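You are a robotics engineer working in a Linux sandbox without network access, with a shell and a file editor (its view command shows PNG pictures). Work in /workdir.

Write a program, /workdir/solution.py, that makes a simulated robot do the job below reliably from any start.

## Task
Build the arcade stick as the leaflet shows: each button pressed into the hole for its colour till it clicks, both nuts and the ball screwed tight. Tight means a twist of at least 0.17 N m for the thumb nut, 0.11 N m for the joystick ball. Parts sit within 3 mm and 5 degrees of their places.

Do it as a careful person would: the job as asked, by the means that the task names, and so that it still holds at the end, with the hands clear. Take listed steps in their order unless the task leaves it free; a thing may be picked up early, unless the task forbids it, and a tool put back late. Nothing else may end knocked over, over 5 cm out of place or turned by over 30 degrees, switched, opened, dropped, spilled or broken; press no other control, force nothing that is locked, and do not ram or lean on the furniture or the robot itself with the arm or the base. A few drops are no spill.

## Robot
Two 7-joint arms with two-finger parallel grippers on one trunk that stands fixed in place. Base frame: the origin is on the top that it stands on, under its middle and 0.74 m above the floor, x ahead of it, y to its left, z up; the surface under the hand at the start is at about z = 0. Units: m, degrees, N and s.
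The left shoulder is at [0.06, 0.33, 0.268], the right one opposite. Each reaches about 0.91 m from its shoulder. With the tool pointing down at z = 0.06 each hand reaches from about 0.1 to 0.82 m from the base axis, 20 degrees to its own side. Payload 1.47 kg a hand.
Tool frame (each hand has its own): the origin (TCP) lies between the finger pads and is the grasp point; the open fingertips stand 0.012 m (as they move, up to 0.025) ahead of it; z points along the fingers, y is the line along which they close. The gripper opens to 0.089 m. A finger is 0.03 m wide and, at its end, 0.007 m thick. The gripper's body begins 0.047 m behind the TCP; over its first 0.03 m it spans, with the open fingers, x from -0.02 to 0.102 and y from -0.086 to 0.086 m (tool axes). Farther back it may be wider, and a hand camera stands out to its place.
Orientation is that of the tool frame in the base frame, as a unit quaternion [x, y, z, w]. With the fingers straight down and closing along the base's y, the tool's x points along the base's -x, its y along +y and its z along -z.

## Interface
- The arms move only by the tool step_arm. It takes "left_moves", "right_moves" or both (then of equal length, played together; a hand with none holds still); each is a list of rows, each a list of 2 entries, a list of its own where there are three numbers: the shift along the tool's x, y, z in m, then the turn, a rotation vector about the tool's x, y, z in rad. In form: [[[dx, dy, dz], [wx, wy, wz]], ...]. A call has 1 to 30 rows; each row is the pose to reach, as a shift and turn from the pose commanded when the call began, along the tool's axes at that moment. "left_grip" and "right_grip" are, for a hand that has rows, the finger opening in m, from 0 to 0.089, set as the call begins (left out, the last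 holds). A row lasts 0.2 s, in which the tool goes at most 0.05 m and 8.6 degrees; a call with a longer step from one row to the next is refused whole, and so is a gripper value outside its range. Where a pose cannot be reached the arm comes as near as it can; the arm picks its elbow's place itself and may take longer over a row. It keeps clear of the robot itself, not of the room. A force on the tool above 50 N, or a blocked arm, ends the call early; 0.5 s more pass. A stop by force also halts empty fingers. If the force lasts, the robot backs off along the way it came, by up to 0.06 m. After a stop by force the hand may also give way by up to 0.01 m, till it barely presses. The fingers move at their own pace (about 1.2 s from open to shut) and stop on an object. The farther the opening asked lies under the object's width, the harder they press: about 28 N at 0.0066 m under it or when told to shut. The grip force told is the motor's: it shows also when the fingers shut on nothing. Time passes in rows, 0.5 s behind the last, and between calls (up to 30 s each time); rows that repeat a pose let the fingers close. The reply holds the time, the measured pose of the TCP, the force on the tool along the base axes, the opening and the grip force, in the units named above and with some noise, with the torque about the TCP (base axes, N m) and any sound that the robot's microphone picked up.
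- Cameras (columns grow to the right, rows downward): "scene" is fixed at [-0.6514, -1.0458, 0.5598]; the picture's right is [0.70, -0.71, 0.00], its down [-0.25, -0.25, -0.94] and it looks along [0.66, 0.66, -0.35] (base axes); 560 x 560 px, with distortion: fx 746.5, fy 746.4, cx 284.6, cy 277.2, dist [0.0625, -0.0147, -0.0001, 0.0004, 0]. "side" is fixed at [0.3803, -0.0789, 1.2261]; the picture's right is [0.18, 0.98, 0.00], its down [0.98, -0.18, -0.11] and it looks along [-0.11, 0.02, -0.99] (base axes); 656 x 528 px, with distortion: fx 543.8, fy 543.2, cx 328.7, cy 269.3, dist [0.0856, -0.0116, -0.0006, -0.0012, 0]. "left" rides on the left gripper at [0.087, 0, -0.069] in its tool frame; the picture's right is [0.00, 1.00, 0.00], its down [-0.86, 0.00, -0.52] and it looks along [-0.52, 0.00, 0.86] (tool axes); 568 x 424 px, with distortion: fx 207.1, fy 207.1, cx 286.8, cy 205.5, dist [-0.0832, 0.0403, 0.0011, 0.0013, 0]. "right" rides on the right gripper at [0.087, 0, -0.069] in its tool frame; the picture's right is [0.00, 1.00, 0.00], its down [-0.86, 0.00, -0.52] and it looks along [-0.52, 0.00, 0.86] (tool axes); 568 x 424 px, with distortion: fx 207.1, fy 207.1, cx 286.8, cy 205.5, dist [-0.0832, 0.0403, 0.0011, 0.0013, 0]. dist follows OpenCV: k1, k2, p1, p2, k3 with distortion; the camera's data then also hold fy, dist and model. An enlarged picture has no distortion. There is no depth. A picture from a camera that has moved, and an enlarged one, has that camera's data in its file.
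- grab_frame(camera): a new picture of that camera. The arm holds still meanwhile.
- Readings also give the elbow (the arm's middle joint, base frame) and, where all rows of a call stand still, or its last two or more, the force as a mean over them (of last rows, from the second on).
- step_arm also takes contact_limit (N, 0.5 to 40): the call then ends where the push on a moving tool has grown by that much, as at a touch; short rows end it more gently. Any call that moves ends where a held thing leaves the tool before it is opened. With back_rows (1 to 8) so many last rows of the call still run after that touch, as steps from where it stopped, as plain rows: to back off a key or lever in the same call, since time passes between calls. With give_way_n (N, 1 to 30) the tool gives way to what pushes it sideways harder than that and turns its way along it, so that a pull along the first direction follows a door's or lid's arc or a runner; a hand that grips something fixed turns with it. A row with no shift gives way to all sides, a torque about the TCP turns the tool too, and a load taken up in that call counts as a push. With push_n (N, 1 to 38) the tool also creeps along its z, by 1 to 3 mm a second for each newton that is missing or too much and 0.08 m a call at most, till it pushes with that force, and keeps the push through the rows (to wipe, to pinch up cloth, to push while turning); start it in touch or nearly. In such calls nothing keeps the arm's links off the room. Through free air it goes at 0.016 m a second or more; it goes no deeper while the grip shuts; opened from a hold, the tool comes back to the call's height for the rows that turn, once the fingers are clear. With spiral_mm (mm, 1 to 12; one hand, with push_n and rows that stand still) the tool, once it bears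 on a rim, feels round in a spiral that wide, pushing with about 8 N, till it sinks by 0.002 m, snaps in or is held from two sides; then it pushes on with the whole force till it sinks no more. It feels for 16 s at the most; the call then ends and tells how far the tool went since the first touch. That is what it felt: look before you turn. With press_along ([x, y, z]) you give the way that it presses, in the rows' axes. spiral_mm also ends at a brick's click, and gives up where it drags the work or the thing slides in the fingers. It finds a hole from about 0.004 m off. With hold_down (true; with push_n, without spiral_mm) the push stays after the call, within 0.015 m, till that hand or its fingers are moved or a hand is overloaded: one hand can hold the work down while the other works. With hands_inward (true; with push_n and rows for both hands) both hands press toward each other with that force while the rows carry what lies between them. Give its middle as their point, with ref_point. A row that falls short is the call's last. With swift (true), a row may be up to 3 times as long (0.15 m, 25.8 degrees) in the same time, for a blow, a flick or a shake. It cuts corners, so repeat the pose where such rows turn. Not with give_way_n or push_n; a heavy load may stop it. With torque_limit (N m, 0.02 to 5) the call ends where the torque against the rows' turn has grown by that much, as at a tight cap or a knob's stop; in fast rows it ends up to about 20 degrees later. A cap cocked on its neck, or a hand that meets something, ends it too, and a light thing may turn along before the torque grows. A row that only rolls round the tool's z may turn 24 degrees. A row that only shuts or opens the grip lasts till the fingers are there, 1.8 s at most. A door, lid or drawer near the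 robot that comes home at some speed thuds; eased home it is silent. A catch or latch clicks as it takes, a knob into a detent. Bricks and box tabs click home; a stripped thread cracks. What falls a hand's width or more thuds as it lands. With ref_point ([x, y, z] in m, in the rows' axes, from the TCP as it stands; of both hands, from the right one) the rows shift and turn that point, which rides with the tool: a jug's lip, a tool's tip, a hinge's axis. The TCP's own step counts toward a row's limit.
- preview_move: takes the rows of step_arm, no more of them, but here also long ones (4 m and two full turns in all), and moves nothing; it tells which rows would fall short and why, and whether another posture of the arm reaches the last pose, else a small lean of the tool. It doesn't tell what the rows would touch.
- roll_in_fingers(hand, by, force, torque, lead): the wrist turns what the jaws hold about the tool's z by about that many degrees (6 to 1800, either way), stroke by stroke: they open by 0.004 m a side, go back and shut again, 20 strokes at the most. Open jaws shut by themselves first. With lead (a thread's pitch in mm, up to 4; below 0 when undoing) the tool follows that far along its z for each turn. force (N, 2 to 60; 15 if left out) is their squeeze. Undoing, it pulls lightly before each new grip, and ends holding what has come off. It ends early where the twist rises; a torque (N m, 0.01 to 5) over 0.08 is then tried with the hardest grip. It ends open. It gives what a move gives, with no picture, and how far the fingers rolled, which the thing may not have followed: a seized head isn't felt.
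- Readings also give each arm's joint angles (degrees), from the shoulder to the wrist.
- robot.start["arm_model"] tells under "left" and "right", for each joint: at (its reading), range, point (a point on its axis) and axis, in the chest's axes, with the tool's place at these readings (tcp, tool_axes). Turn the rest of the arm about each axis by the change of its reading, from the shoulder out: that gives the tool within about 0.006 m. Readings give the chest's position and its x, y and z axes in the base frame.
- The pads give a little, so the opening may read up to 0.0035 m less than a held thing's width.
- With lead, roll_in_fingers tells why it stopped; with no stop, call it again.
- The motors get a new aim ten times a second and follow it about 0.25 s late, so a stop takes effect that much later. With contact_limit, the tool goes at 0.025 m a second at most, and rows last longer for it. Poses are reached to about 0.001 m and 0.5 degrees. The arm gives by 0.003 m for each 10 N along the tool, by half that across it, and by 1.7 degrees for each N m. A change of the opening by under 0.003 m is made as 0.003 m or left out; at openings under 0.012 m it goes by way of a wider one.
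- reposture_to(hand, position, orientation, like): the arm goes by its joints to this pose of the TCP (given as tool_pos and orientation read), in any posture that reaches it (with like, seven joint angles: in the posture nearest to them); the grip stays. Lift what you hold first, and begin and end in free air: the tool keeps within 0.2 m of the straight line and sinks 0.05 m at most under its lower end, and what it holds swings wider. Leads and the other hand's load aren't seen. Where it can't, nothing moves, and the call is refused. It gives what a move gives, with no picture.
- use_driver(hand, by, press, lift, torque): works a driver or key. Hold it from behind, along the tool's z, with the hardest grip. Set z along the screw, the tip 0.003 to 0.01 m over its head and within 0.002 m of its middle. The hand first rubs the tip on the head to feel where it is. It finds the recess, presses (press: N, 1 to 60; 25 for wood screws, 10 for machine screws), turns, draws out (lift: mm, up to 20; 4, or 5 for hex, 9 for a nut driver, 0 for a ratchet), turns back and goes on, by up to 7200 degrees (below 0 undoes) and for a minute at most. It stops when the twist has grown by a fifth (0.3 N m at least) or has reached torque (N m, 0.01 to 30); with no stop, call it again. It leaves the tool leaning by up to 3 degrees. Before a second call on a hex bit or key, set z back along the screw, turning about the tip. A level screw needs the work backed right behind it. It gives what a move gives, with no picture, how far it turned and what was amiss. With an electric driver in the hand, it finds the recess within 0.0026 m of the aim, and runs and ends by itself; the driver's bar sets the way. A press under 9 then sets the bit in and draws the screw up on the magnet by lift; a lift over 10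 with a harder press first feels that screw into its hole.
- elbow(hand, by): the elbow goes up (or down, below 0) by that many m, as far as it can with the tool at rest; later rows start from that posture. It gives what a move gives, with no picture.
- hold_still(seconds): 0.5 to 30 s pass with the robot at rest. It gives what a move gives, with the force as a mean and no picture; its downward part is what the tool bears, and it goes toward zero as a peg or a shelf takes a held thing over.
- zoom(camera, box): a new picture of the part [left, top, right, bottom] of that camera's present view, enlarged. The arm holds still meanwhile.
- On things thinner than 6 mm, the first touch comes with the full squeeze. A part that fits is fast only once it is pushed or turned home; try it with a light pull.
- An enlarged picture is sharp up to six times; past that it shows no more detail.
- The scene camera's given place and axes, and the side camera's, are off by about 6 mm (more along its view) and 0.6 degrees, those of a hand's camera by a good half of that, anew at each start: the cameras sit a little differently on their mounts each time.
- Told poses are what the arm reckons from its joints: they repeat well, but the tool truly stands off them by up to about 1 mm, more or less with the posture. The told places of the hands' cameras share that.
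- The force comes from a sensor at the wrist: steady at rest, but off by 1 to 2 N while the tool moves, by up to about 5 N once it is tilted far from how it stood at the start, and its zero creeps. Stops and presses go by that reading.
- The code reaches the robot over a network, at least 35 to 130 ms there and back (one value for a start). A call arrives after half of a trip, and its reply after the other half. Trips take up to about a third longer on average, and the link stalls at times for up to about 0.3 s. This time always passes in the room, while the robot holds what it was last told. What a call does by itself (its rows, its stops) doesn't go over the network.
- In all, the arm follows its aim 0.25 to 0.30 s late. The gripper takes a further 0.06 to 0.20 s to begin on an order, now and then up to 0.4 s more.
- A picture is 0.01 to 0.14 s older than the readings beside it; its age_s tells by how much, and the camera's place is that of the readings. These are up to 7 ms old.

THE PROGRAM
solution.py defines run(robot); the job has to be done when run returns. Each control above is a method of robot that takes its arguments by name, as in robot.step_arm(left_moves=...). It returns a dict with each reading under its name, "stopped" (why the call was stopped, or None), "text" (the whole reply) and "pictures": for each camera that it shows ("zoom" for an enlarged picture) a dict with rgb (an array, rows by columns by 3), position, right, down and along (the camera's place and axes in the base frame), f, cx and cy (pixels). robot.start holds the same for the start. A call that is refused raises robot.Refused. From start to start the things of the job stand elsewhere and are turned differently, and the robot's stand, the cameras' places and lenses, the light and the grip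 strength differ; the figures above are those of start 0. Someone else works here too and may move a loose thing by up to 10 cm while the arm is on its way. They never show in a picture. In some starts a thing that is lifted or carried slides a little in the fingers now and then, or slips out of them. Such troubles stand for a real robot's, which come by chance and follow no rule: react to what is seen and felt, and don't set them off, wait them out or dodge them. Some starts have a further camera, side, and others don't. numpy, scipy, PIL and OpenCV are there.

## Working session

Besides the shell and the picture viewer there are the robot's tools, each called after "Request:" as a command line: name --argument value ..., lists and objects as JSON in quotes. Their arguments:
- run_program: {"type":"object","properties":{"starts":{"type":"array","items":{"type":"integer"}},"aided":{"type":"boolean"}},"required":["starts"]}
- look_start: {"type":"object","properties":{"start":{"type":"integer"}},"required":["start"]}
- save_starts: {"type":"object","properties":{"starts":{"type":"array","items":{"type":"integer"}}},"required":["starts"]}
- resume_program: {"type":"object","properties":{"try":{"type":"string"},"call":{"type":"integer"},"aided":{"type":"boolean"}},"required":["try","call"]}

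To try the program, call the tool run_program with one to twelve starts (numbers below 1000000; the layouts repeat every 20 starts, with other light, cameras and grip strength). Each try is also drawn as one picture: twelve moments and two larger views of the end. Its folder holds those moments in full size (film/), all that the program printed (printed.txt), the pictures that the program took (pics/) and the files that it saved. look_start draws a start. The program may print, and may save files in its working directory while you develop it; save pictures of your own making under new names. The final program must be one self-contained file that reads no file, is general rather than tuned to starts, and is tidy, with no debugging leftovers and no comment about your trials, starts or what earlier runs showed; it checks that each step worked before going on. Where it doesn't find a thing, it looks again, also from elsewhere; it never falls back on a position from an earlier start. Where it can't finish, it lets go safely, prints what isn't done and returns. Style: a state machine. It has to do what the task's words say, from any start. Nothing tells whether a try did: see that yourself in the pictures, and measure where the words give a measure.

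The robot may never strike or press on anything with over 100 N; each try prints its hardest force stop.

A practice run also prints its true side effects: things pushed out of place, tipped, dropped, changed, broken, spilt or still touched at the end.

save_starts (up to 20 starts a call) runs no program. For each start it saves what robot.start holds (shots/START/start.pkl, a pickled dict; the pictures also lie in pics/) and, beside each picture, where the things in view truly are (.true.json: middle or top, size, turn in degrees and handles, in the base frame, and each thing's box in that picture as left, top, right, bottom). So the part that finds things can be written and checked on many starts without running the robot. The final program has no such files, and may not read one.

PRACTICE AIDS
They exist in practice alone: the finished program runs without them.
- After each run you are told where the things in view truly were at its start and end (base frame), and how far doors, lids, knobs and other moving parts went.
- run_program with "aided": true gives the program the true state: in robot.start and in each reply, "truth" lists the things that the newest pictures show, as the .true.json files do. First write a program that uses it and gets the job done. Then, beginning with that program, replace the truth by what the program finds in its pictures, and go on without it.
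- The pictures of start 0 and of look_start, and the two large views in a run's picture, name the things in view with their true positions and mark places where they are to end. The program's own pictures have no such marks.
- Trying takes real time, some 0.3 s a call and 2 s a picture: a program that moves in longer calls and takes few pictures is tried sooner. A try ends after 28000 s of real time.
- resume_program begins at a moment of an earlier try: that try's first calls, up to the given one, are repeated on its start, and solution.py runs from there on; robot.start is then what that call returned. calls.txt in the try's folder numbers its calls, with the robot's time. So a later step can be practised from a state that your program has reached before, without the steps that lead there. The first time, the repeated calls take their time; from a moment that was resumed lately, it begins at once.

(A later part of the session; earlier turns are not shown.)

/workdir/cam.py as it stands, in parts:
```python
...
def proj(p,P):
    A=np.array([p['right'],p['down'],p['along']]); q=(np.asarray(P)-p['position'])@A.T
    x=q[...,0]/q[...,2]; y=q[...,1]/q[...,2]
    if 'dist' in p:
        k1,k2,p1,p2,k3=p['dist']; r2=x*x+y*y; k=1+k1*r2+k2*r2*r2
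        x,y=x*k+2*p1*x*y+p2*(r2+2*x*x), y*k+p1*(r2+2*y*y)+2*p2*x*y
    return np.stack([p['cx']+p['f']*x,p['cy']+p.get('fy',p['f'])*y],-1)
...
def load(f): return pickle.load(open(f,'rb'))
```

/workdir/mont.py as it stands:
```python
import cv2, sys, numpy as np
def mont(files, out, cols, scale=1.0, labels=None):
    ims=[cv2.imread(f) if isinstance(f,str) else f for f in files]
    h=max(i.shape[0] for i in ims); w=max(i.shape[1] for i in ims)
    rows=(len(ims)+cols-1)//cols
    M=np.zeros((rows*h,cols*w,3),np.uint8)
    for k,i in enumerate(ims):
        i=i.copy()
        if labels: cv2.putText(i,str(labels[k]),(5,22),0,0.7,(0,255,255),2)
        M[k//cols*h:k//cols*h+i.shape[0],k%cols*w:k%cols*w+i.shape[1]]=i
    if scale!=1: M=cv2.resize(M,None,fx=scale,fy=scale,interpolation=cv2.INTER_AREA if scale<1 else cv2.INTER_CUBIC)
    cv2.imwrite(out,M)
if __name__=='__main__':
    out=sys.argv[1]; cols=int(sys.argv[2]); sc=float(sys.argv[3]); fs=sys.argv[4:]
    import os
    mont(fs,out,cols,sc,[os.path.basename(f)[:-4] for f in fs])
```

View /workdir/my/a.png

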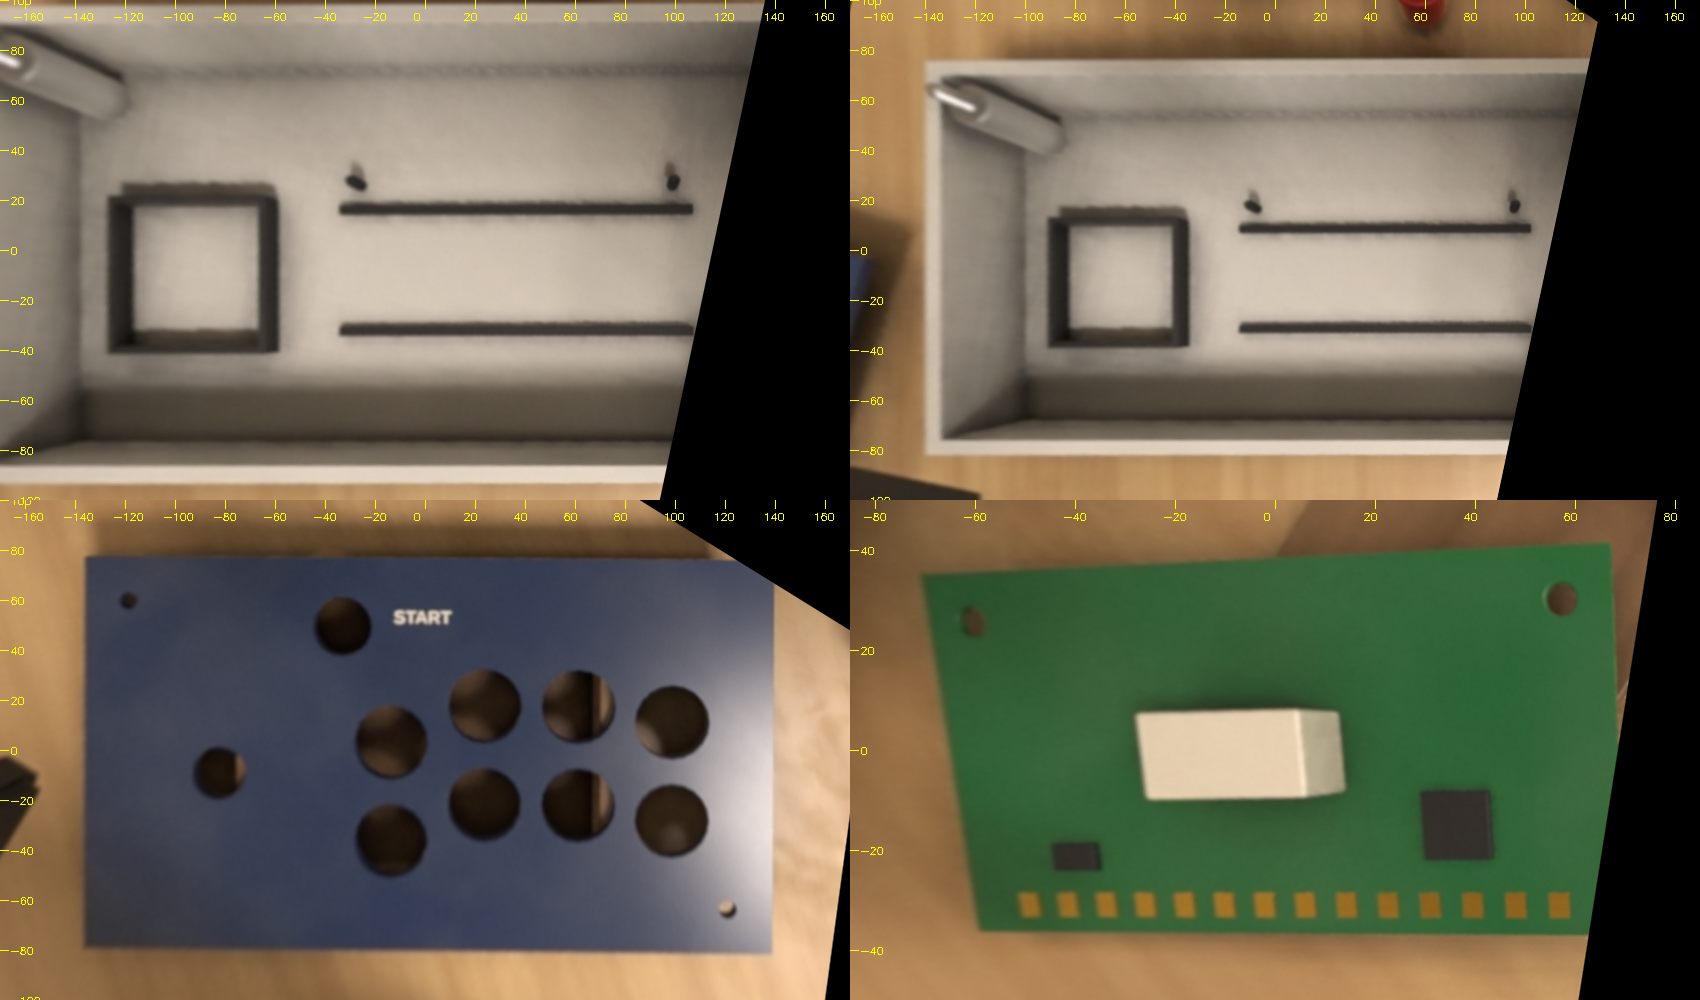

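```bash
cd /workdir; mkdir -p src; cat > src/s1_geom.py <<'E'
"""Builds the arcade stick that the leaflet shows, with two arms and their hand cameras."""
from dataclasses import dataclass, field

import cv2
import numpy as np
from scipy.optimize import least_squares
from scipy.spatial.transform import Rotation

MM = 0.001
UP = np.array([0.0, 0.0, 1.0])


# ---------------------------------------------------------------- geometry

def rotation(vector):
    return cv2.Rodrigues(np.array(vector, float))[0]


def rotation_vector(matrix):
    return Rotation.from_matrix(matrix).as_rotvec()


def about_z(degrees):
    return rotation([0, 0, np.radians(degrees)])


def wrap(degrees, period=360.0):
    return (degrees + period / 2) % period - period / 2


def heading(vector):
    return np.degrees(np.arctan2(vector[1], vector[0]))


def unit(vector):
    return vector / np.maximum(np.linalg.norm(vector, axis=-1, keepdims=True), 1e-12)


def gap(a, b):
    """Distance between two points as seen from above."""
    return float(np.hypot(a[0] - b[0], a[1] - b[1]))


class Pose:
    """A place p and a rotation R; pose @ pose composes, pose(points) maps points."""

    def __init__(self, p=(0, 0, 0), R=None):
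        self.p = np.array(p, float)
        self.R = np.eye(3) if R is None else np.array(R, float)

    def __matmul__(self, other):
        return Pose(self(other.p), self.R @ other.R)

    def __call__(self, points):
        return np.asarray(points, float) @ self.R.T + self.p

    def inverse(self):
        return Pose(-self.R.T @ self.p, self.R.T)

    def nudged(self, twist):
        """Shifted and turned along its own axes."""
        return self @ Pose(twist[:3], rotation(twist[3:]))

    def shifted(self, shift):
        return Pose(self.p + shift, self.R)

    def raised(self, height):
        return self.shifted(UP * height)

    @property
    def yaw(self):
        return heading(self.R[:, 0])

    @property
    def tilt(self):
        return np.degrees(np.arccos(np.clip(self.R[2, 2], -1, 1)))


def flat(x, y, z=0.0, yaw=0.0):
    return Pose([x, y, z], about_z(yaw))


# ---------------------------------------------------------------- solids and their outlines

@dataclass
class Edges:
    """Points on the outline of a model, with tangents and directions that lead out of it."""
    points: np.ndarray
    tangents: np.ndarray
    outward: np.ndarray
    contrast: object = None
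    valid: np.ndarray = None

    def where(self, keep):
        self.valid = keep if self.valid is None else self.valid & keep
        return self

    def shown_by(self, contrast):
        self.contrast = contrast
        return self


class Prism:
    """An upright solid, or hole, between the heights z0 and z1."""
    z0 = z1 = 0.0

    def rim(self):
        raise NotImplementedError

    def span(self, start, direction):
        raise NotImplementedError

    def hit(self, start, direction, near=-np.inf, far=np.inf):
        """Whether the lines start + t * direction meet it for t between near and far."""
        direction = np.where(np.abs(direction) < 1e-9, 1e-9, direction)
        a, b = (self.z0 - start[..., 2]) / direction[..., 2], (self.z1 - start[..., 2]) / direction[..., 2]
        enter, leave = self.span(start, direction)
        enter = np.maximum(np.maximum(enter, np.minimum(a, b)), near)
        return enter < np.minimum(np.minimum(leave, np.maximum(a, b)), far)

    def ring(self, z, hole=False):
        xy, normal = self.rim()
        points = np.column_stack([xy, np.broadcast_to(z, len(xy))])
        outward = np.column_stack([normal, np.zeros(len(xy))]) * (-1 if hole else 1)
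        return Edges(points, np.cross(UP, outward), outward)

    def outline(self, eye, hole=False):
        """Its silhouette from an eye above: the foot of walls that face the eye, else their top."""
        xy, normal = self.rim()
        facing = np.sum(normal * (eye[:2] - xy), axis=1) * (-1 if hole else 1) > 0
        edges = self.ring(np.where(facing, self.z0, self.z1), hole)
        if hole:
            ray = eye - edges.points
            for z in (self.z0, self.z1):
                crossing = edges.points + ray * ((z - edges.points[:, 2]) / ray[:, 2])[:, None]
                edges.where(self.covers(crossing, 0.01 * MM))
        return edges


class Box(Prism):
    def __init__(self, x, y, length, width, z0, z1, count=12):
        self.centre, self.half = np.array([x, y]), np.array([length, width]) / 2
        self.z0, self.z1, self.count = z0, z1, count

    def covers(self, points, margin=0.0):
        return np.all(np.abs(points[..., :2] - self.centre) < self.half + margin, axis=-1)

    def rim(self):
        counts = self.count if isinstance(self.count, tuple) else (self.count, self.count)
        xy, normal = [], []
        for side in np.array([[0, 1], [0, -1], [1, 0], [-1, 0]], float):
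            n = counts[0 if side[0] == 0 else 1]
            along = ((np.arange(n) + 0.5) / n * 2 - 1) * 0.94
            xy.append(self.centre + (side + np.outer(along, side[::-1])) * self.half)
            normal.append(np.tile(side, (n, 1)))
        return np.concatenate(xy), np.concatenate(normal)

    def span(self, start, direction):
        a = (self.centre - self.half - start[..., :2]) / direction[..., :2]
        b = (self.centre + self.half - start[..., :2]) / direction[..., :2]
        return np.minimum(a, b).max(axis=-1), np.maximum(a, b).min(axis=-1)


class Cylinder(Prism):
    def __init__(self, x, y, diameter, z0, z1, count=32):
        self.centre, self.radius = np.array([x, y]), diameter / 2
        self.z0, self.z1, self.count = z0, z1, count

    def covers(self, points, margin=0.0):
        return np.linalg.norm(points[..., :2] - self.centre, axis=-1) < self.radius + margin

    def rim(self):
        angle = (np.arange(self.count) + 0.5) * 2 * np.pi / self.count
        normal = np.column_stack([np.cos(angle), np.sin(angle)])
        return self.centre + self.radius * normal, normal

    def span(self, start, direction):
        offset, d = start[..., :2] - self.centre, direction[..., :2]
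        a = np.sum(d * d, axis=-1)
        middle = -np.sum(offset * d, axis=-1) / a
        square = middle ** 2 - (np.sum(offset * offset, axis=-1) - self.radius ** 2) / a
        half = np.sqrt(np.abs(square)) * np.sign(square)
        return middle - half, middle + half

    def flanks(self, eye, count=8):
        """The two straight sides of its silhouette."""
        to_eye = eye[:2] - self.centre
        distance = np.linalg.norm(to_eye)
        angle = np.arctan2(to_eye[1], to_eye[0]) + np.repeat([1, -1], count) * np.arccos(min(1, self.radius / distance))
        outward = np.column_stack([np.cos(angle), np.sin(angle), np.zeros(2 * count)])
        z = np.tile(self.z0 + (self.z1 - self.z0) * (np.arange(count) + 0.5) / count, 2)
        points = np.column_stack([self.centre + self.radius * outward[:, :2], z])
        return Edges(points, np.tile(UP, (2 * count, 1)), outward).where(np.full(2 * count, distance > 1.2 * self.radius))


def hidden(points, eye, solids):
    result = np.zeros(points.shape[:-1], bool)
    for solid in solids:
        result |= solid.hit(points, eye - points, 1e-3, 1.0)
    return result


def silhouette(solids, eye, contrast):
    """The joint outline of upright solids."""
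    groups = []
    for solid in solids:
        groups.append(solid.outline(eye))
        if isinstance(solid, Cylinder):
            groups.append(solid.flanks(eye, max(2, min(10, int((solid.z1 - solid.z0) / (2 * MM))))))
        for edges in groups[-2 if isinstance(solid, Cylinder) else -1:]:
            for other in solids:
                if other is not solid:
                    for lead in (0.0, 0.5 * MM):
                        beside = edges.points + edges.outward * lead
                        edges.where(~other.hit(beside, eye - beside))
    return [edges.shown_by(contrast) for edges in groups]


# ---------------------------------------------------------------- the gripper and its camera

OPEN = 0.089
FINGER_WIDTH = 32 * MM
FINGER_THICKNESS = 7 * MM
CAMERA_IN_TOOL = Pose([0.087, 0, -0.069], np.array([[0, 1, 0], [-0.8565, 0, -0.5161], [-0.5161, 0, 0.8565]]).T)


def fingertips(opening):
    """How far the fingertips stand ahead of the TCP: they swing on links 55 mm long."""
    return np.sqrt(0.055 ** 2 - (opening / 2 - 0.009) ** 2) - 0.030


def gripper_solids(opening):
    """What may hide things from the hand's own camera, in the tool frame."""
    tip = fingertips(opening)
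    solids = [Box(0, 0, 0.078, 0.112, -0.2, -0.041)]
    for side in (1, -1):
        solids.append(Box(0, side * (opening / 2 + 4 * MM), FINGER_WIDTH + 3 * MM, 10 * MM, -0.05, tip + 1.2 * MM))
        solids.append(Box(0, side * (opening / 2 + 9 * MM), 20 * MM, 14 * MM, -0.05, tip - 5 * MM))
        solids.append(Box(0, side * (opening / 2 + 22 * MM), 30 * MM, 48 * MM, -0.08, tip - 35 * MM))
    return solids


class View:
    """One picture of a hand camera. mount is the camera's measured offset from its told pose."""

    def __init__(self, picture, opening, mount=np.zeros(6), gains=np.ones(3)):
        self.raw = np.asarray(picture["rgb"], np.float32)
        self.rgb = self.raw * np.float32(gains)
        self.size = np.array(self.raw.shape[1::-1])
        axes = np.array([picture["right"], picture["down"], picture["along"]], float).T
        self.told = Pose(picture["position"], Rotation.from_matrix(axes).as_matrix())
        self.pose = self.told.nudged(mount)
        self.tool = self.told @ CAMERA_IN_TOOL.inverse()
        self.focal = np.array([picture["f"], picture.get("fy", picture["f"])], float)
        self.centre = np.array([picture["cx"], picture["cy"]], float)
        self.dist = np.array(picture.get("dist", np.zeros(5)), float)
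        self.opening = opening

    def pixels(self, local):
        """Pixels of points that are given in the camera's frame."""
        depth = np.maximum(local[..., 2], 1e-4)
        x, y = local[..., 0] / depth, local[..., 1] / depth
        if self.dist.any():
            k1, k2, p1, p2, k3 = self.dist
            r2 = np.minimum(x * x + y * y, 6.0)
            k = 1 + r2 * (k1 + r2 * (k2 + r2 * k3))
            x, y = (x * k + 2 * p1 * x * y + p2 * (r2 + 2 * x * x), y * k + p1 * (r2 + 2 * y * y) + 2 * p2 * x * y)
        return np.stack([x, y], axis=-1) * self.focal + self.centre

    def project(self, points):
        return self.pixels(self.pose.inverse()(points))

    def on_plane(self, pixels, z):
        """Where the rays through these pixels meet the level plane at height z."""
        pixels = np.asarray(pixels, float)
        xy = (pixels.reshape(-1, 1, 2) - self.centre) / self.focal
        if self.dist.any():
            xy = cv2.undistortPoints(xy, np.eye(3), self.dist)
        rays = np.column_stack([xy[:, 0], np.ones(len(xy))]) @ self.pose.R.T
        points = self.pose.p + rays * ((z - self.pose.p[2]) / np.minimum(rays[:, 2], -1e-3))[:, None]
        return points.reshape(pixels.shape[:-1] + (3,))

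    def sees(self, points, margin=2.0):
        """Whether points lie within the picture and clear of the gripper."""
        pixels = self.project(points)
        inside = np.all((pixels > margin) & (pixels < self.size - 1 - margin), axis=-1)
        to_tool = self.tool.inverse()
        return inside & ~hidden(to_tool(points), to_tool(self.pose.p), gripper_solids(self.opening))

    def colours(self, pixels):
        pixels = np.asarray(pixels, np.float32)
        grid = pixels.reshape(len(pixels), -1, 2)
        found = cv2.remap(self.rgb, grid[..., 0], grid[..., 1], cv2.INTER_LINEAR, borderMode=cv2.BORDER_REPLICATE)
        return found.reshape(pixels.shape[:-1] + (3,))


# ---------------------------------------------------------------- fitting a model to pictures

@dataclass
class Match:
    """Model points of one view and the picture edges that they belong to."""
    view: View
    points: np.ndarray
    pixels: np.ndarray
    normals: np.ndarray
    scale: np.ndarray
    found: np.ndarray
    index: np.ndarray

    def errors(self, camera_from_model):
        now = self.view.pixels(camera_from_model(self.points))
        return np.sum((now - self.pixels) * self.normals, axis=1)


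def match_edges(view, pose, groups, reach, blockers=()):
    """Looks across each outline point, up to reach metres either way, for the edge in the picture."""
    parts, first = [], 0
    for edges in groups:
        points = pose(edges.points)
        keep = view.sees(points) & (True if edges.valid is None else edges.valid)
        for frame, solids in blockers:
            into = frame.inverse()
            keep &= ~hidden(into(points), into(view.pose.p), solids)
        index = np.flatnonzero(keep)
        first += len(points)
        if not len(index):
            continue
        points = points[index]
        pixels = view.project(points)
        along = unit(view.project(points + edges.tangents[index] @ pose.R.T * 1e-4) - pixels)
        normals = along[:, ::-1] * [1, -1]
        out = np.sum((view.project(points + edges.outward[index] @ pose.R.T * 1e-4) - pixels) * normals, axis=1)
        normals *= np.where(out < 0, -1, 1)[:, None]
        scale = view.focal[0] / view.pose.inverse()(points)[:, 2]
        half = int(np.clip(reach * np.median(scale), 2, 80))
        steps = np.arange(-half - 4, half + 5.0)
        line = pixels[:, None] + steps[None, :, None] * normals[:, None]
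        profile = sum(view.colours(line + along[:, None] * shift) for shift in (-2, -1, 0, 1, 2)) / 5
        level = edges.contrast(profile)
        drop = (level[:, 2:-6] + level[:, 3:-5] - level[:, 5:-3] - level[:, 6:-2]) / 2
        best = np.argmax(drop * np.exp(-0.5 * (steps[4:-4] / (half + 1)) ** 2), axis=1)
        rows = np.arange(len(best))[:, None]
        around = profile[rows, best[:, None] + np.arange(1, 8)]
        change = around[:, :2].mean(axis=1) - around[:, -2:].mean(axis=1)
        slope = np.maximum(np.einsum("nkc,nc->nk", around[:, :-1] - around[:, 1:], change), 0)
        slope = np.maximum(slope - 0.25 * slope.max(axis=1, keepdims=True), 0) + 1e-6
        offset = steps[4:-4][best] + slope @ np.arange(-2.5, 3) / slope.sum(axis=1)
        found = drop[rows[:, 0], best] > 1.0
        parts.append((edges.points[index], pixels + offset[:, None] * normals, normals, scale, found,
                      index + first - len(edges.points)))
    if not parts:
        return Match(view, np.zeros((0, 3)), np.zeros((0, 2)), np.zeros((0, 2)), np.zeros(0), np.zeros(0, bool),
                     np.zeros(0, int))
    return Match(view, *(np.concatenate(column) for column in zip(*parts)))


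def solve(errors, start, sigma, noise):
    """Robust Gauss-Newton for the parameters whose sigma, the prior's width round zero, is not 0."""
    x, free = np.array(start, float), np.flatnonzero(sigma)
    for _ in range(4):
        e = errors(x)
        jacobian = np.column_stack([(errors(x + np.eye(len(x))[i] * 1e-5) - e) / 1e-5 for i in free])
        weight = 1 / (1 + (e / noise) ** 2) ** 1.5 / noise ** 2
        prior = 1 / sigma[free] ** 2
        normal = jacobian.T @ (jacobian * weight[:, None]) + np.diag(prior)
        x[free] -= np.linalg.solve(normal, jacobian.T @ (weight * e) + prior * x[free])
    return x


def freedom(shift=(10, 10, 0), turn=(0, 0, 10)):
    """How far a pose may be off along and about its own axes, in mm and degrees."""
    return np.concatenate([np.array(shift) * MM, np.radians(turn)])


@dataclass
class Fit:
    pose: Pose
    support: float
    count: int
    mount: np.ndarray = field(default_factory=lambda: np.zeros(6))


def fit_model(model, guess, views, sigma, reach=4 * MM, blockers=(), calibrate=False):
    """Moves the model till its outline lies on the edges in the views; support is the share that does.

    With calibrate, the offset of the camera on its mount is fitted too."""
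    sigma = np.concatenate([sigma, freedom((6, 6, 6), (0.7, 0.7, 0.7)) * calibrate])
    x = np.zeros(12)
    reaches = [reach * 0.6 ** k for k in range(12) if reach * 0.6 ** k > 0.7 * MM] + [0.7 * MM] * 2

    def cameras(x):
        return [view.told.nudged(x[6:]) if calibrate else view.pose for view in views]

    def errors(x, found_only=True):
        pose = guess.nudged(x[:6])
        each = [m.errors(camera.inverse() @ pose) for m, camera in zip(matches, cameras(x))]
        return np.concatenate([e[m.found] if found_only else np.where(m.found, e, np.inf) for e, m in zip(each, matches)])

    for reach in reaches:
        pose = guess.nudged(x[:6])
        for view, camera in zip(views, cameras(x)):
            view.pose = camera
        matches = [match_edges(view, pose, model(pose.inverse()(view.pose.p)), reach, blockers) for view in views]
        if sum(m.found.sum() for m in matches) < 8:
            return Fit(guess, 0.0, 0)
        scale = np.concatenate([m.scale[m.found] for m in matches])
        x = solve(errors, x, sigma, np.maximum(0.4 * reach * scale, 0.7))
    scale = np.concatenate([m.scale for m in matches])
    close = np.abs(errors(x, False)) < np.maximum(0.35 * MM * scale, 1.0)
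    return Fit(guess.nudged(x[:6]), float(close.mean()), int(close.sum()), x[6:])
E
cat > src/s2_models.py <<'E'


# ---------------------------------------------------------------- what tells a part from its background
# Each contrast is higher on the part, and scaled so that a step of 1 is the weakest true edge.

def shares(rgb):
    return (rgb + 4) / (rgb.sum(axis=-1, keepdims=True) + 12)


def blue(rgb):
    return shares(rgb) @ np.array([-0.5, -0.5, 1.0]) / 0.02


def green(rgb):
    return shares(rgb) @ np.array([-0.7, 1.0, -0.3]) / 0.03


def red(rgb):
    return shares(rgb) @ np.array([1.0, -1.5, 0.5]) / 0.05


def bright(rgb):
    return np.log(rgb.mean(axis=-1) + 8) / 0.06


def dark(rgb):
    return -bright(rgb)


def darkest(rgb):
    """Like dark, but blind to the edges of shadows next to a black part."""
    level = dark(rgb)
    return np.maximum(level, level.max(axis=-1, keepdims=True) - 8)


def grey(rgb):
    s = shares(rgb)
    return (s[..., 2] - s[..., 0]) / 0.02
E
cat > measure.py <<'E'
import sys,pickle
exec(open('src/s1_geom.py').read()); exec(open('src/s2_models.py').read())
def V(f,mount=np.zeros(6)):
    p=pickle.load(open(f,'rb')); return View(p,p['read'][p['cam']+'_width'],mount)
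def draw(view,pose,groups,reach=1e-3,blockers=(),s=2):
    im=cv2.resize(np.clip(view.rgb,0,255).astype(np.uint8)[...,::-1],None,fx=s,fy=s,interpolation=cv2.INTER_CUBIC)
    m=match_edges(view,pose,groups,reach,blockers)
    for p,q,f in zip(view.project(pose(m.points)),m.pixels,m.found):
        cv2.circle(im,tuple(np.int32(((p+.5)*s-.5)*16)),20,(0,255,255),-1,cv2.LINE_AA,4)
        if f: cv2.circle(im,tuple(np.int32(((q+.5)*s-.5)*16)),14,(255,0,255),-1,cv2.LINE_AA,4)
    return im
def measure(model,dims,free,guess,views,sigma,calib,reaches,mount=np.zeros(6)):
    """dims in mm"""
    sg=np.concatenate([sigma,freedom((6,6,6),(.7,.7,.7))*calib,np.full(len(free),4*MM)]); x=np.zeros(len(sg))
    def D(x):
        d={k:v*MM for k,v in dims.items()}
        for i,k in enumerate(free): d[k]+=x[12+i]
        return d
    for reach in reaches:
        pose=guess.nudged(x[:6])
        for v in views: v.pose=v.told.nudged(x[6:12]+mount)
        eyes=[pose.inverse()(v.pose.p) for v in views]
        ms=[match_edges(v,pose,model(D(x),e),reach*MM) for v,e in zip(views,eyes)]
        # linearise model points in the dims
        x0=x.copy(); pts=lambda x:[np.concatenate([g.points for g in model(D(x),e)])[m.index] for m,e in zip(ms,eyes)]
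        P0=pts(x0); J=[[np.clip((a-b)/1e-6,-3,3) for a,b in zip(pts(x0+np.eye(len(x))[12+i]*1e-6),P0)] for i in range(len(free))]
        def err(x):
            pose=guess.nudged(x[:6]); out=[]
            for k,(m,v) in enumerate(zip(ms,views)):
                m.points=P0[k]+sum(J[i][k]*(x[12+i]-x0[12+i]) for i in range(len(free)))
                out.append(m.errors(v.told.nudged(x[6:12]+mount).inverse()@pose)[m.found])
            return np.concatenate(out)
        sc=np.concatenate([m.scale[m.found] for m in ms])
        x=solve(err,x,sg,np.maximum(.4*reach*MM*sc,.7))
    e=err(x); print('n',len(e),'med px',np.median(abs(e)).round(2),'mm',np.median(abs(e)/sc*1e3).round(3))
    d=D(x); print({k:round(float(v)*1e3,2) for k,v in d.items()}); pose=guess.nudged(x[:6])
    print('pose',pose.p.round(4),round(pose.yaw,2),round(pose.tilt,2),'mount',((x[6:9]+mount[:3])*1e3).round(2),np.degrees(x[9:12]+mount[3:]).round(3))
    return d,pose,x[6:12]+mount
E
cat > m1.py <<'E'
exec(open('measure.py').read())
from mont import mont
Dn='runs/005_start0/'
def case(d,eye):
    outer=Box(0,0,d['L'],d['W'],0,d['H'],(30,16)); inner=Box(0,0,d['L']-2*d['t'],d['W']-2*d['t'],d['zf'],d['H'],(30,16))
    posts=[Cylinder(-d['sx'],d['sy'],d['pd'],d['zf'],d['pz']),Cylinder(d['sx'],-d['sy'],d['pd'],d['zf'],d['pz'])]
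    g=[]
    e=outer.ring(d['H']); e.where(np.sum(e.outward*(eye-e.points),1)<0); g.append(e.shown_by(grey))
    g.append(inner.ring(d['H'],True).shown_by(bright))
    fo=Box(d['jx'],d['jy'],d['fo'],d['fo'],d['zf'],d['fz'],10); fi=Box(d['jx'],d['jy'],d['fi'],d['fi'],d['zf'],d['fz'],10)
    ins=[fo.outline(eye),fi.outline(eye,True)]+[Box(d['bx'],d['by']+s*d['ry'],d['rl'],d['rw'],d['zf'],d['rz'],(20,1)).outline(eye) for s in(1,-1)]
    ins+=[Cylinder(d['bx']+s*d['px'],d['py'],d['pind'],d['zf']+.002,d['zf']+.008).flanks(eye,3) for s in(1,-1)]
    for e in ins:
        ray=eye-e.points; c=e.points+ray*((d['H']-e.points[:,2])/ray[:,2])[:,None]
        g.append(e.where(inner.covers(c,-2*MM)&~hidden(e.points,eye,posts)).shown_by(darkest))
    g+=[p.ring(d['pz']).shown_by(bright) for p in posts]
    return g
dims=dict(L=280,W=160,H=45,t=5,zf=4,sx=122,sy=62,pd=16,pz=44,jx=-88,jy=-7,fo=63,fi=55,fz=12,bx=38,by=-5,ry=24,rl=140,rw=4,rz=8,px=63,py=27,pind=4)
vs=[V(Dn+f'{n}{k}.pkl') for n in('case','casel','caser') for k in range(4)]
d,pose,mount=measure(case,dims,[],flat(.298,-.05,0,-90),vs,freedom(),1,[8,6,5,4,3])
d,pose,mount=measure(case,dims,[k for k in dims if k not in('L',)],pose,vs,freedom((10,10,0),(0,0,5)),1,[4,3,3,2,2,1.5,1,1,.7,.7],mount)
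np.save('my/mount0.npy',mount)
mont([draw(vs[k],pose,case(d,pose.inverse()(vs[k].pose.p)),s=1.5) for k in(1,4,6,9)],'my/a.png',2)
for v in vs:
    f=fit_model(lambda e:case(d,e),pose,[v],freedom((10,10,10),(0,0,5)),1.5*MM); print(((f.pose.p-pose.p)*1e3).round(2),round(f.pose.yaw-pose.yaw,2),round(f.support,2),f.count)
E
time python3 m1.py
```

```text
n 3068 med px 1.13 mm 0.578
{'L': 280.0, 'W': 160.0, 'H': 45.0, 't': 5.0, 'zf': 4.0, 'sx': 122.0, 'sy': 62.0, 'pd': 16.0, 'pz': 44.0, 'jx': -88.0, 'jy': -7.0, 'fo': 63.0, 'fi': 55.0, 'fz': 12.0, 'bx': 38.0, 'by': -5.0, 'ry': 24.0, 'rl': 140.0, 'rw': 4.0, 'rz': 8.0, 'px': 63.0, 'py': 27.0, 'pind': 4.0}
pose [ 0.299 -0.051  0.   ] -90.17 0.0 mount [-2.33 -2.48 -4.63] [-0.161 -0.018  0.159]
n 2999 med px 0.38 mm 0.188
{'L': 280.0, 'W': 159.97, 'H': 45.78, 't': 5.93, 'zf': 8.06, 'sx': 122.13, 'sy': 62.07, 'pd': 16.05, 'pz': 45.58, 'jx': -86.17, 'jy': -7.11, 'fo': 62.53, 'fi': 53.59, 'fz': 14.67, 'bx': 39.89, 'by': -5.52, 'ry': 23.98, 'rl': 140.68, 'rw': 4.7, 'rz': 9.01, 'px': 62.05, 'py': 28.06, 'pind': 4.58}
pose [ 0.299  -0.0504  0.    ] -90.12 0.0 mount [-2.2  -1.79 -4.16] [-0.17  -0.044  0.196]
[ 0.18 -0.06 -0.24] -0.01 0.9 345
[ 0.19  0.06 -0.31] 0.03 0.9 313
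[ 0.12 -0.07 -0.17] -0.03 0.9 351
[ 0.11 -0.12  0.13] -0.08 0.87 302
[-0.09  0.12  0.15] 0.01 0.63 132
[-0.04  0.17  0.49] -0.04 0.56 114
[-0.12  0.06  0.15] -0.05 0.75 148
[ 0.04  0.03 -0.17] 0.02 0.77 161
[-0.11 -0.   -0.07] 0.02 0.98 205
[-0.09 -0.05 -0.1 ] 0.03 0.9 193
[-0.37 -0.06  0.04] -0.16 0.83 176
[0.23 0.13 0.23] -0.05 0.87 169
real	0m9.281s
user	0m10.750s
sys	0m0.255s
```

View /workdir/my/a.png

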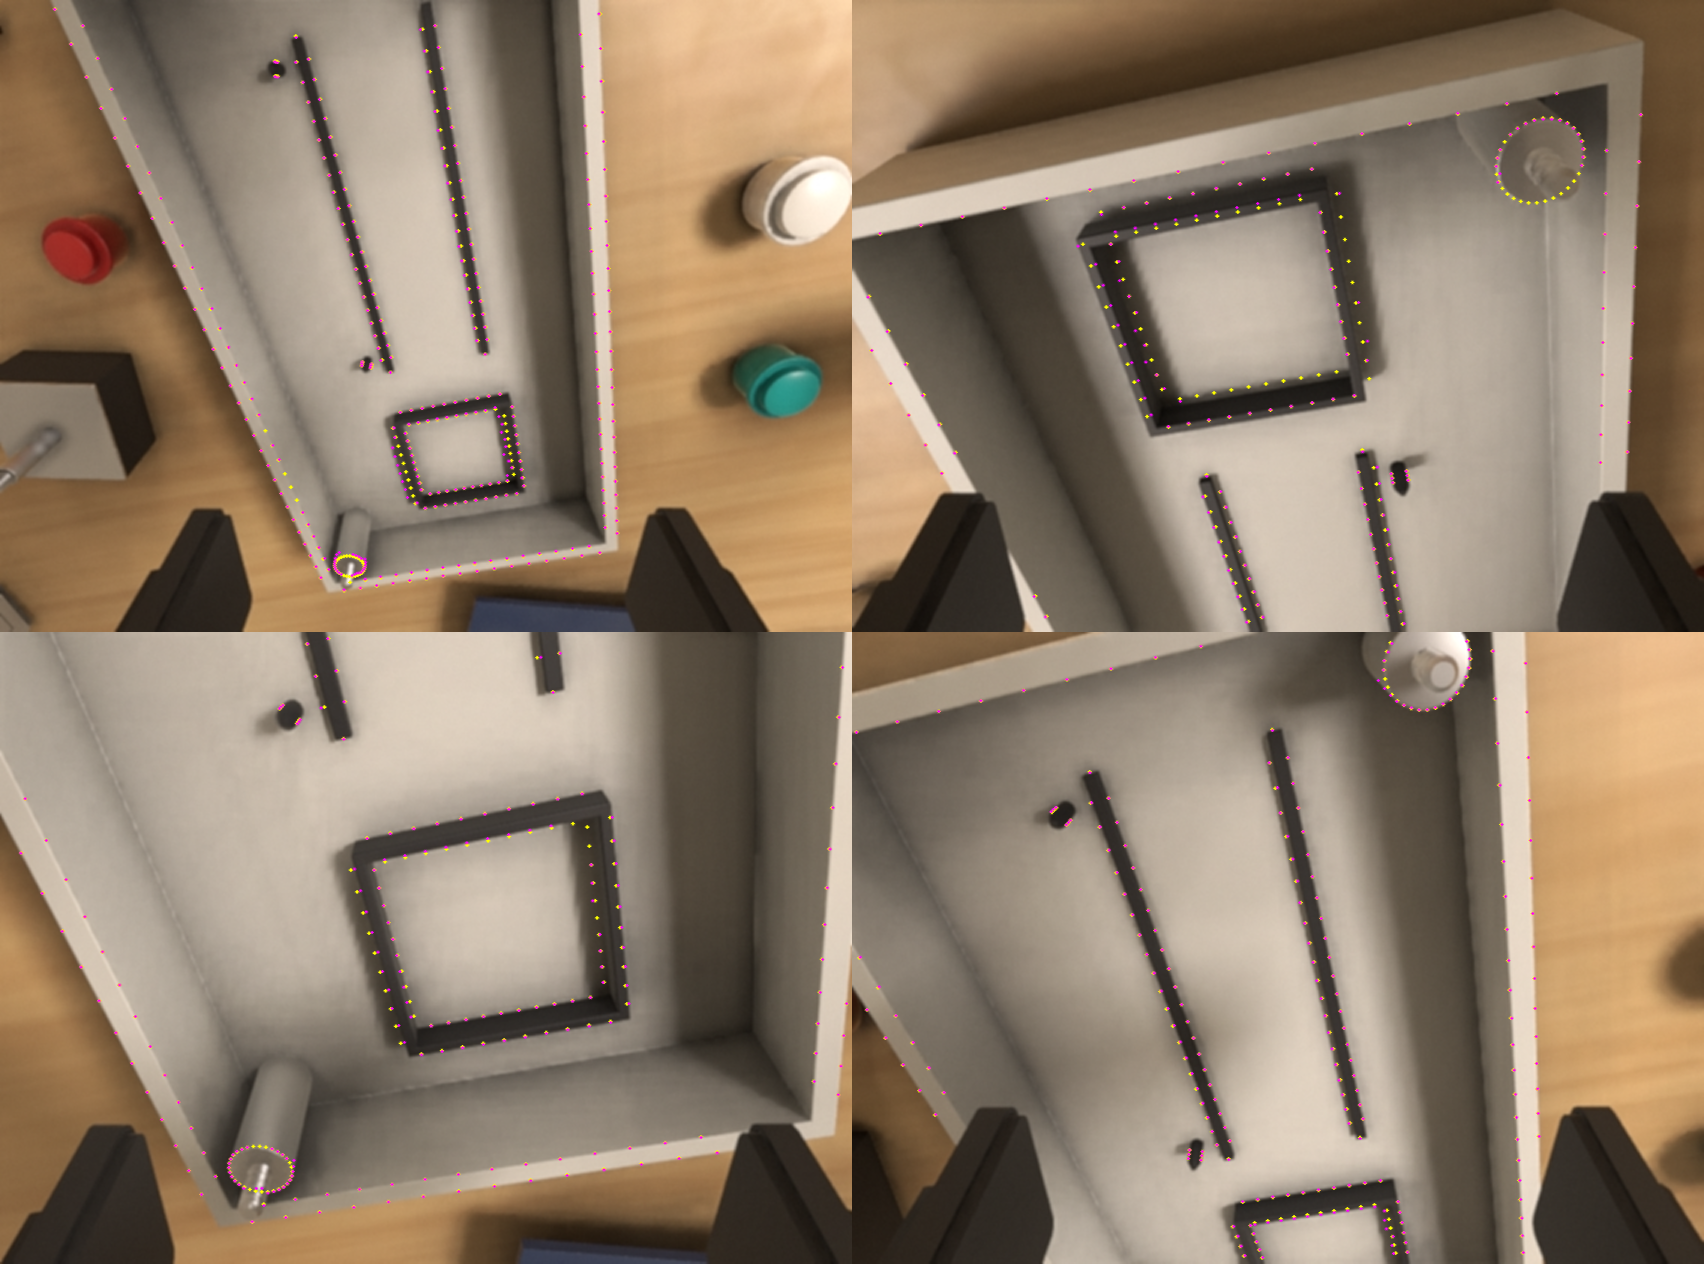

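```bash
cd /workdir; cat > m2.py <<'E'
exec(open('measure.py').read())
from mont import mont
Dn='runs/005_start0/'
H=[(-14,5),(24,20),(62,20),(100,13),(-14,-35),(24,-20),(62,-20),(100,-27)]
def panel(d,eye):
    g=[Box(0,0,d['L'],d['W'],-.004,0,(30,18)).outline(eye)]
    g+=[Cylinder(d[f'x{i}'],d[f'y{i}'],d['hd'],-.004,0,24).outline(eye,True) for i in range(8)]
    g+=[Cylinder(d['stx'],d['sty'],d['std'],-.004,0,24).outline(eye,True),Cylinder(d['jx'],d['jy'],d['jd'],-.004,0,24).outline(eye,True)]
    g+=[Cylinder(-s*d['sx'],s*d['sy'],d['sd'],-.004,0,12).outline(eye,True) for s in(1,-1)]
    return [e.shown_by(blue) for e in g]
dims=dict(L=280,W=160,hd=30,stx=-35,sty=52,std=24,jx=-85,jy=-7,jd=22,sx=122,sy=62,sd=7)
for i,(x,y) in enumerate(H): dims[f'x{i}']=x; dims[f'y{i}']=y
vs=[V(Dn+f'panel{k}.pkl') for k in range(4)]
d,pose,mount=measure(panel,dims,[],flat(.27,.296,0.028,-108),vs,freedom(),1,[8,6,5,4,3,2])
d,pose,mount=measure(panel,dims,list(dims),pose,vs,freedom((10,10,0),(0,0,5)),1,[2,2,1.5,1,1,.7,.7],mount)
ims=[draw(vs[k],pose,panel(d,pose.inverse()(vs[k].pose.p)),s=1.2) for k in(0,1)]
exec(open('m1.py').read().split("Dn=")[1].split('\n',1)[1].split('dims=')[0])
dims=dict(L=280,W=160,H=46,t=6,zf=6,sx=122,sy=62,pd=16,pz=46,jx=-85,jy=-7,fo=64,fi=56,fz=16,bx=40,by=-5.5,ry=24,rl=140,rw=4,rz=9,px=62,py=28,pind=4)
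vs=[V(Dn+f'{n}{k}.pkl') for n in('case','casel','caser') for k in range(4)]
d,pose,m2=measure(case,dims,[k for k in dims],flat(.299,-.0504,0,-90.1),vs,freedom((10,10,0),(0,0,5)),0,[3,3,2,2,1.5,1.5,1,1,.7,.7],mount)
ims+=[draw(vs[k],pose,case(d,pose.inverse()(vs[k].pose.p)),s=1.2) for k in(4,6)]
def joy(d,eye):
    b=Box(0,0,d['a'],d['b'],0,d['h'],14); sh=Cylinder(0,0,d['sd'],d['h'],d['sz'])
    e=b.ring(d['h']); e.where(~hidden(e.points,eye,[sh])); front=np.sum(e.outward*(eye-e.points),1)>0
    e2=b.outline(eye); e2.where(front)
    e3=b.ring(d['h']); e3.where(~front&~hidden(e3.points,eye,[Cylinder(0,0,.011,0,.08)]))
    return [e.where(front).shown_by(bright),e2.shown_by(darkest),e3.shown_by(grey)]
vs=[V(Dn+f'joy{k}.pkl') for k in range(4)]
dims=dict(a=54,b=54,h=34,sd=9,sz=68)
d,pose,m2=measure(joy,dims,['a','b','h'],flat(.477,-.035,0,-14),vs,freedom((10,10,0),(0,0,5)),0,[5,3,3,2,2,1.5,1.5,1,1,.7,.7],mount)
ims+=[draw(vs[k],pose,joy(d,pose.inverse()(vs[k].pose.p)),s=1.2) for k in(1,)]
def board(d,eye):
    blk=Box(d['cx'],d['cy'],d['cl'],d['cw'],0,d['ch'],(8,4))
    g=[Box(0,0,d['L'],d['W'],-d['t'],0,(24,14)).outline(eye)]+[Cylinder(s*d['px'],d['py'],d['pd'],-d['t'],0,12).outline(eye,True) for s in(1,-1)]
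    return [e.shown_by(green) for e in g]+[blk.outline(eye).shown_by(lambda c:-green(c))]
vs=[V(Dn+f'board{k}.pkl') for k in range(4)]
dims=dict(L=144,W=76,t=1.6,px=62,py=29,pd=5.5,cx=0,cy=0,cl=32,cw=16,ch=12)
g=flat(.506,.297,.011,-131).nudged([0,0,0,0,-np.radians(8),0])
d,pose,m2=measure(board,dims,[],g,vs,freedom((10,10,10),(8,8,5)),0,[12,8,5,3,3,2],mount)
d,pose,m2=measure(board,dims,list(dims),pose,vs,freedom((10,10,10),(8,8,5)),0,[3,2,2,1.5,1.5,1,1,.7,.7],mount)
ims+=[draw(vs[k],pose,board(d,pose.inverse()(vs[k].pose.p)),s=1.2) for k in(1,)]
mont(ims,'my/a.png',3); np.save('my/mount0.npy',mount)
E
python3 m2.py
```

```text
n 1311 med px 0.54 mm 0.395
{'L': 280.0, 'W': 160.0, 'hd': 30.0, 'stx': -35.0, 'sty': 52.0, 'std': 24.0, 'jx': -85.0, 'jy': -7.0, 'jd': 22.0, 'sx': 122.0, 'sy': 62.0, 'sd': 7.0, 'x0': -14.0, 'y0': 5.0, 'x1': 24.0, 'y1': 20.0, 'x2': 62.0, 'y2': 20.0, 'x3': 100.0, 'y3': 13.0, 'x4': -14.0, 'y4': -35.0, 'x5': 24.0, 'y5': -20.0, 'x6': 62.0, 'y6': -20.0, 'x7': 100.0, 'y7': -27.0}
pose [0.2703 0.2963 0.028 ] -108.45 0.0 mount [-1.29 -3.21 -4.47] [-0.453 -0.203  0.114]
n 1310 med px 0.31 mm 0.22
{'L': 284.14, 'W': 162.33, 'hd': 30.6, 'stx': -35.48, 'sty': 52.79, 'std': 24.42, 'jx': -86.44, 'jy': -8.38, 'jd': 21.99, 'sx': 124.48, 'sy': 63.19, 'sd': 7.92, 'x0': -15.16, 'y0': 4.97, 'x1': 23.51, 'y1': 20.26, 'x2': 62.37, 'y2': 20.26, 'x3': 100.89, 'y3': 14.22, 'x4': -15.06, 'y4': -35.74, 'x5': 23.59, 'y5': -20.5, 'x6': 62.39, 'y6': -20.44, 'x7': 100.96, 'y7': -26.58}
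pose [0.27  0.296 0.028] -108.77 0.0 mount [-0.8  -2.71 -7.88] [-0.463 -0.343  0.295]
n 2962 med px 0.56 mm 0.301
{'L': 283.61, 'W': 162.79, 'H': 46.31, 't': 6.04, 'zf': 8.45, 'sx': 123.72, 'sy': 62.86, 'pd': 16.6, 'pz': 45.92, 'jx': -87.17, 'jy': -7.43, 'fo': 63.24, 'fi': 55.08, 'fz': 14.61, 'bx': 40.28, 'by': -5.49, 'ry': 24.31, 'rl': 142.27, 'rw': 5.19, 'rz': 7.9, 'px': 63.01, 'py': 28.59, 'pind': 4.49}
pose [ 0.2991 -0.0507  0.    ] -90.28 0.0 mount [-0.8  -2.71 -7.88] [-0.463 -0.343  0.295]
n 264 med px 0.8 mm 0.243
{'a': 55.17, 'b': 55.43, 'h': 36.59, 'sd': 9.0, 'sz': 68.0}
pose [ 0.4769 -0.0349  0.    ] -14.08 0.0 mount [-0.8  -2.71 -7.88] [-0.463 -0.343  0.295]
n 446 med px 1.43 mm 0.517
{'L': 144.0, 'W': 76.0, 't': 1.6, 'px': 62.0, 'py': 29.0, 'pd': 5.5, 'cx': 0.0, 'cy': 0.0, 'cl': 32.0, 'cw': 16.0, 'ch': 12.0}
pose [0.5063 0.2956 0.013 ] -130.91 8.62 mount [-0.8  -2.71 -7.88] [-0.463 -0.343  0.295]
n 447 med px 0.33 mm 0.125
{'L': 147.97, 'W': 77.93, 't': 0.15, 'px': 63.22, 'py': 28.72, 'pd': 5.94, 'cx': 0.14, 'cy': 0.03, 'cl': 31.72, 'cw': 15.58, 'ch': 12.76}
pose [0.5066 0.2956 0.0119] -130.78 8.56 mount [-0.8  -2.71 -7.88] [-0.463 -0.343  0.295]
```

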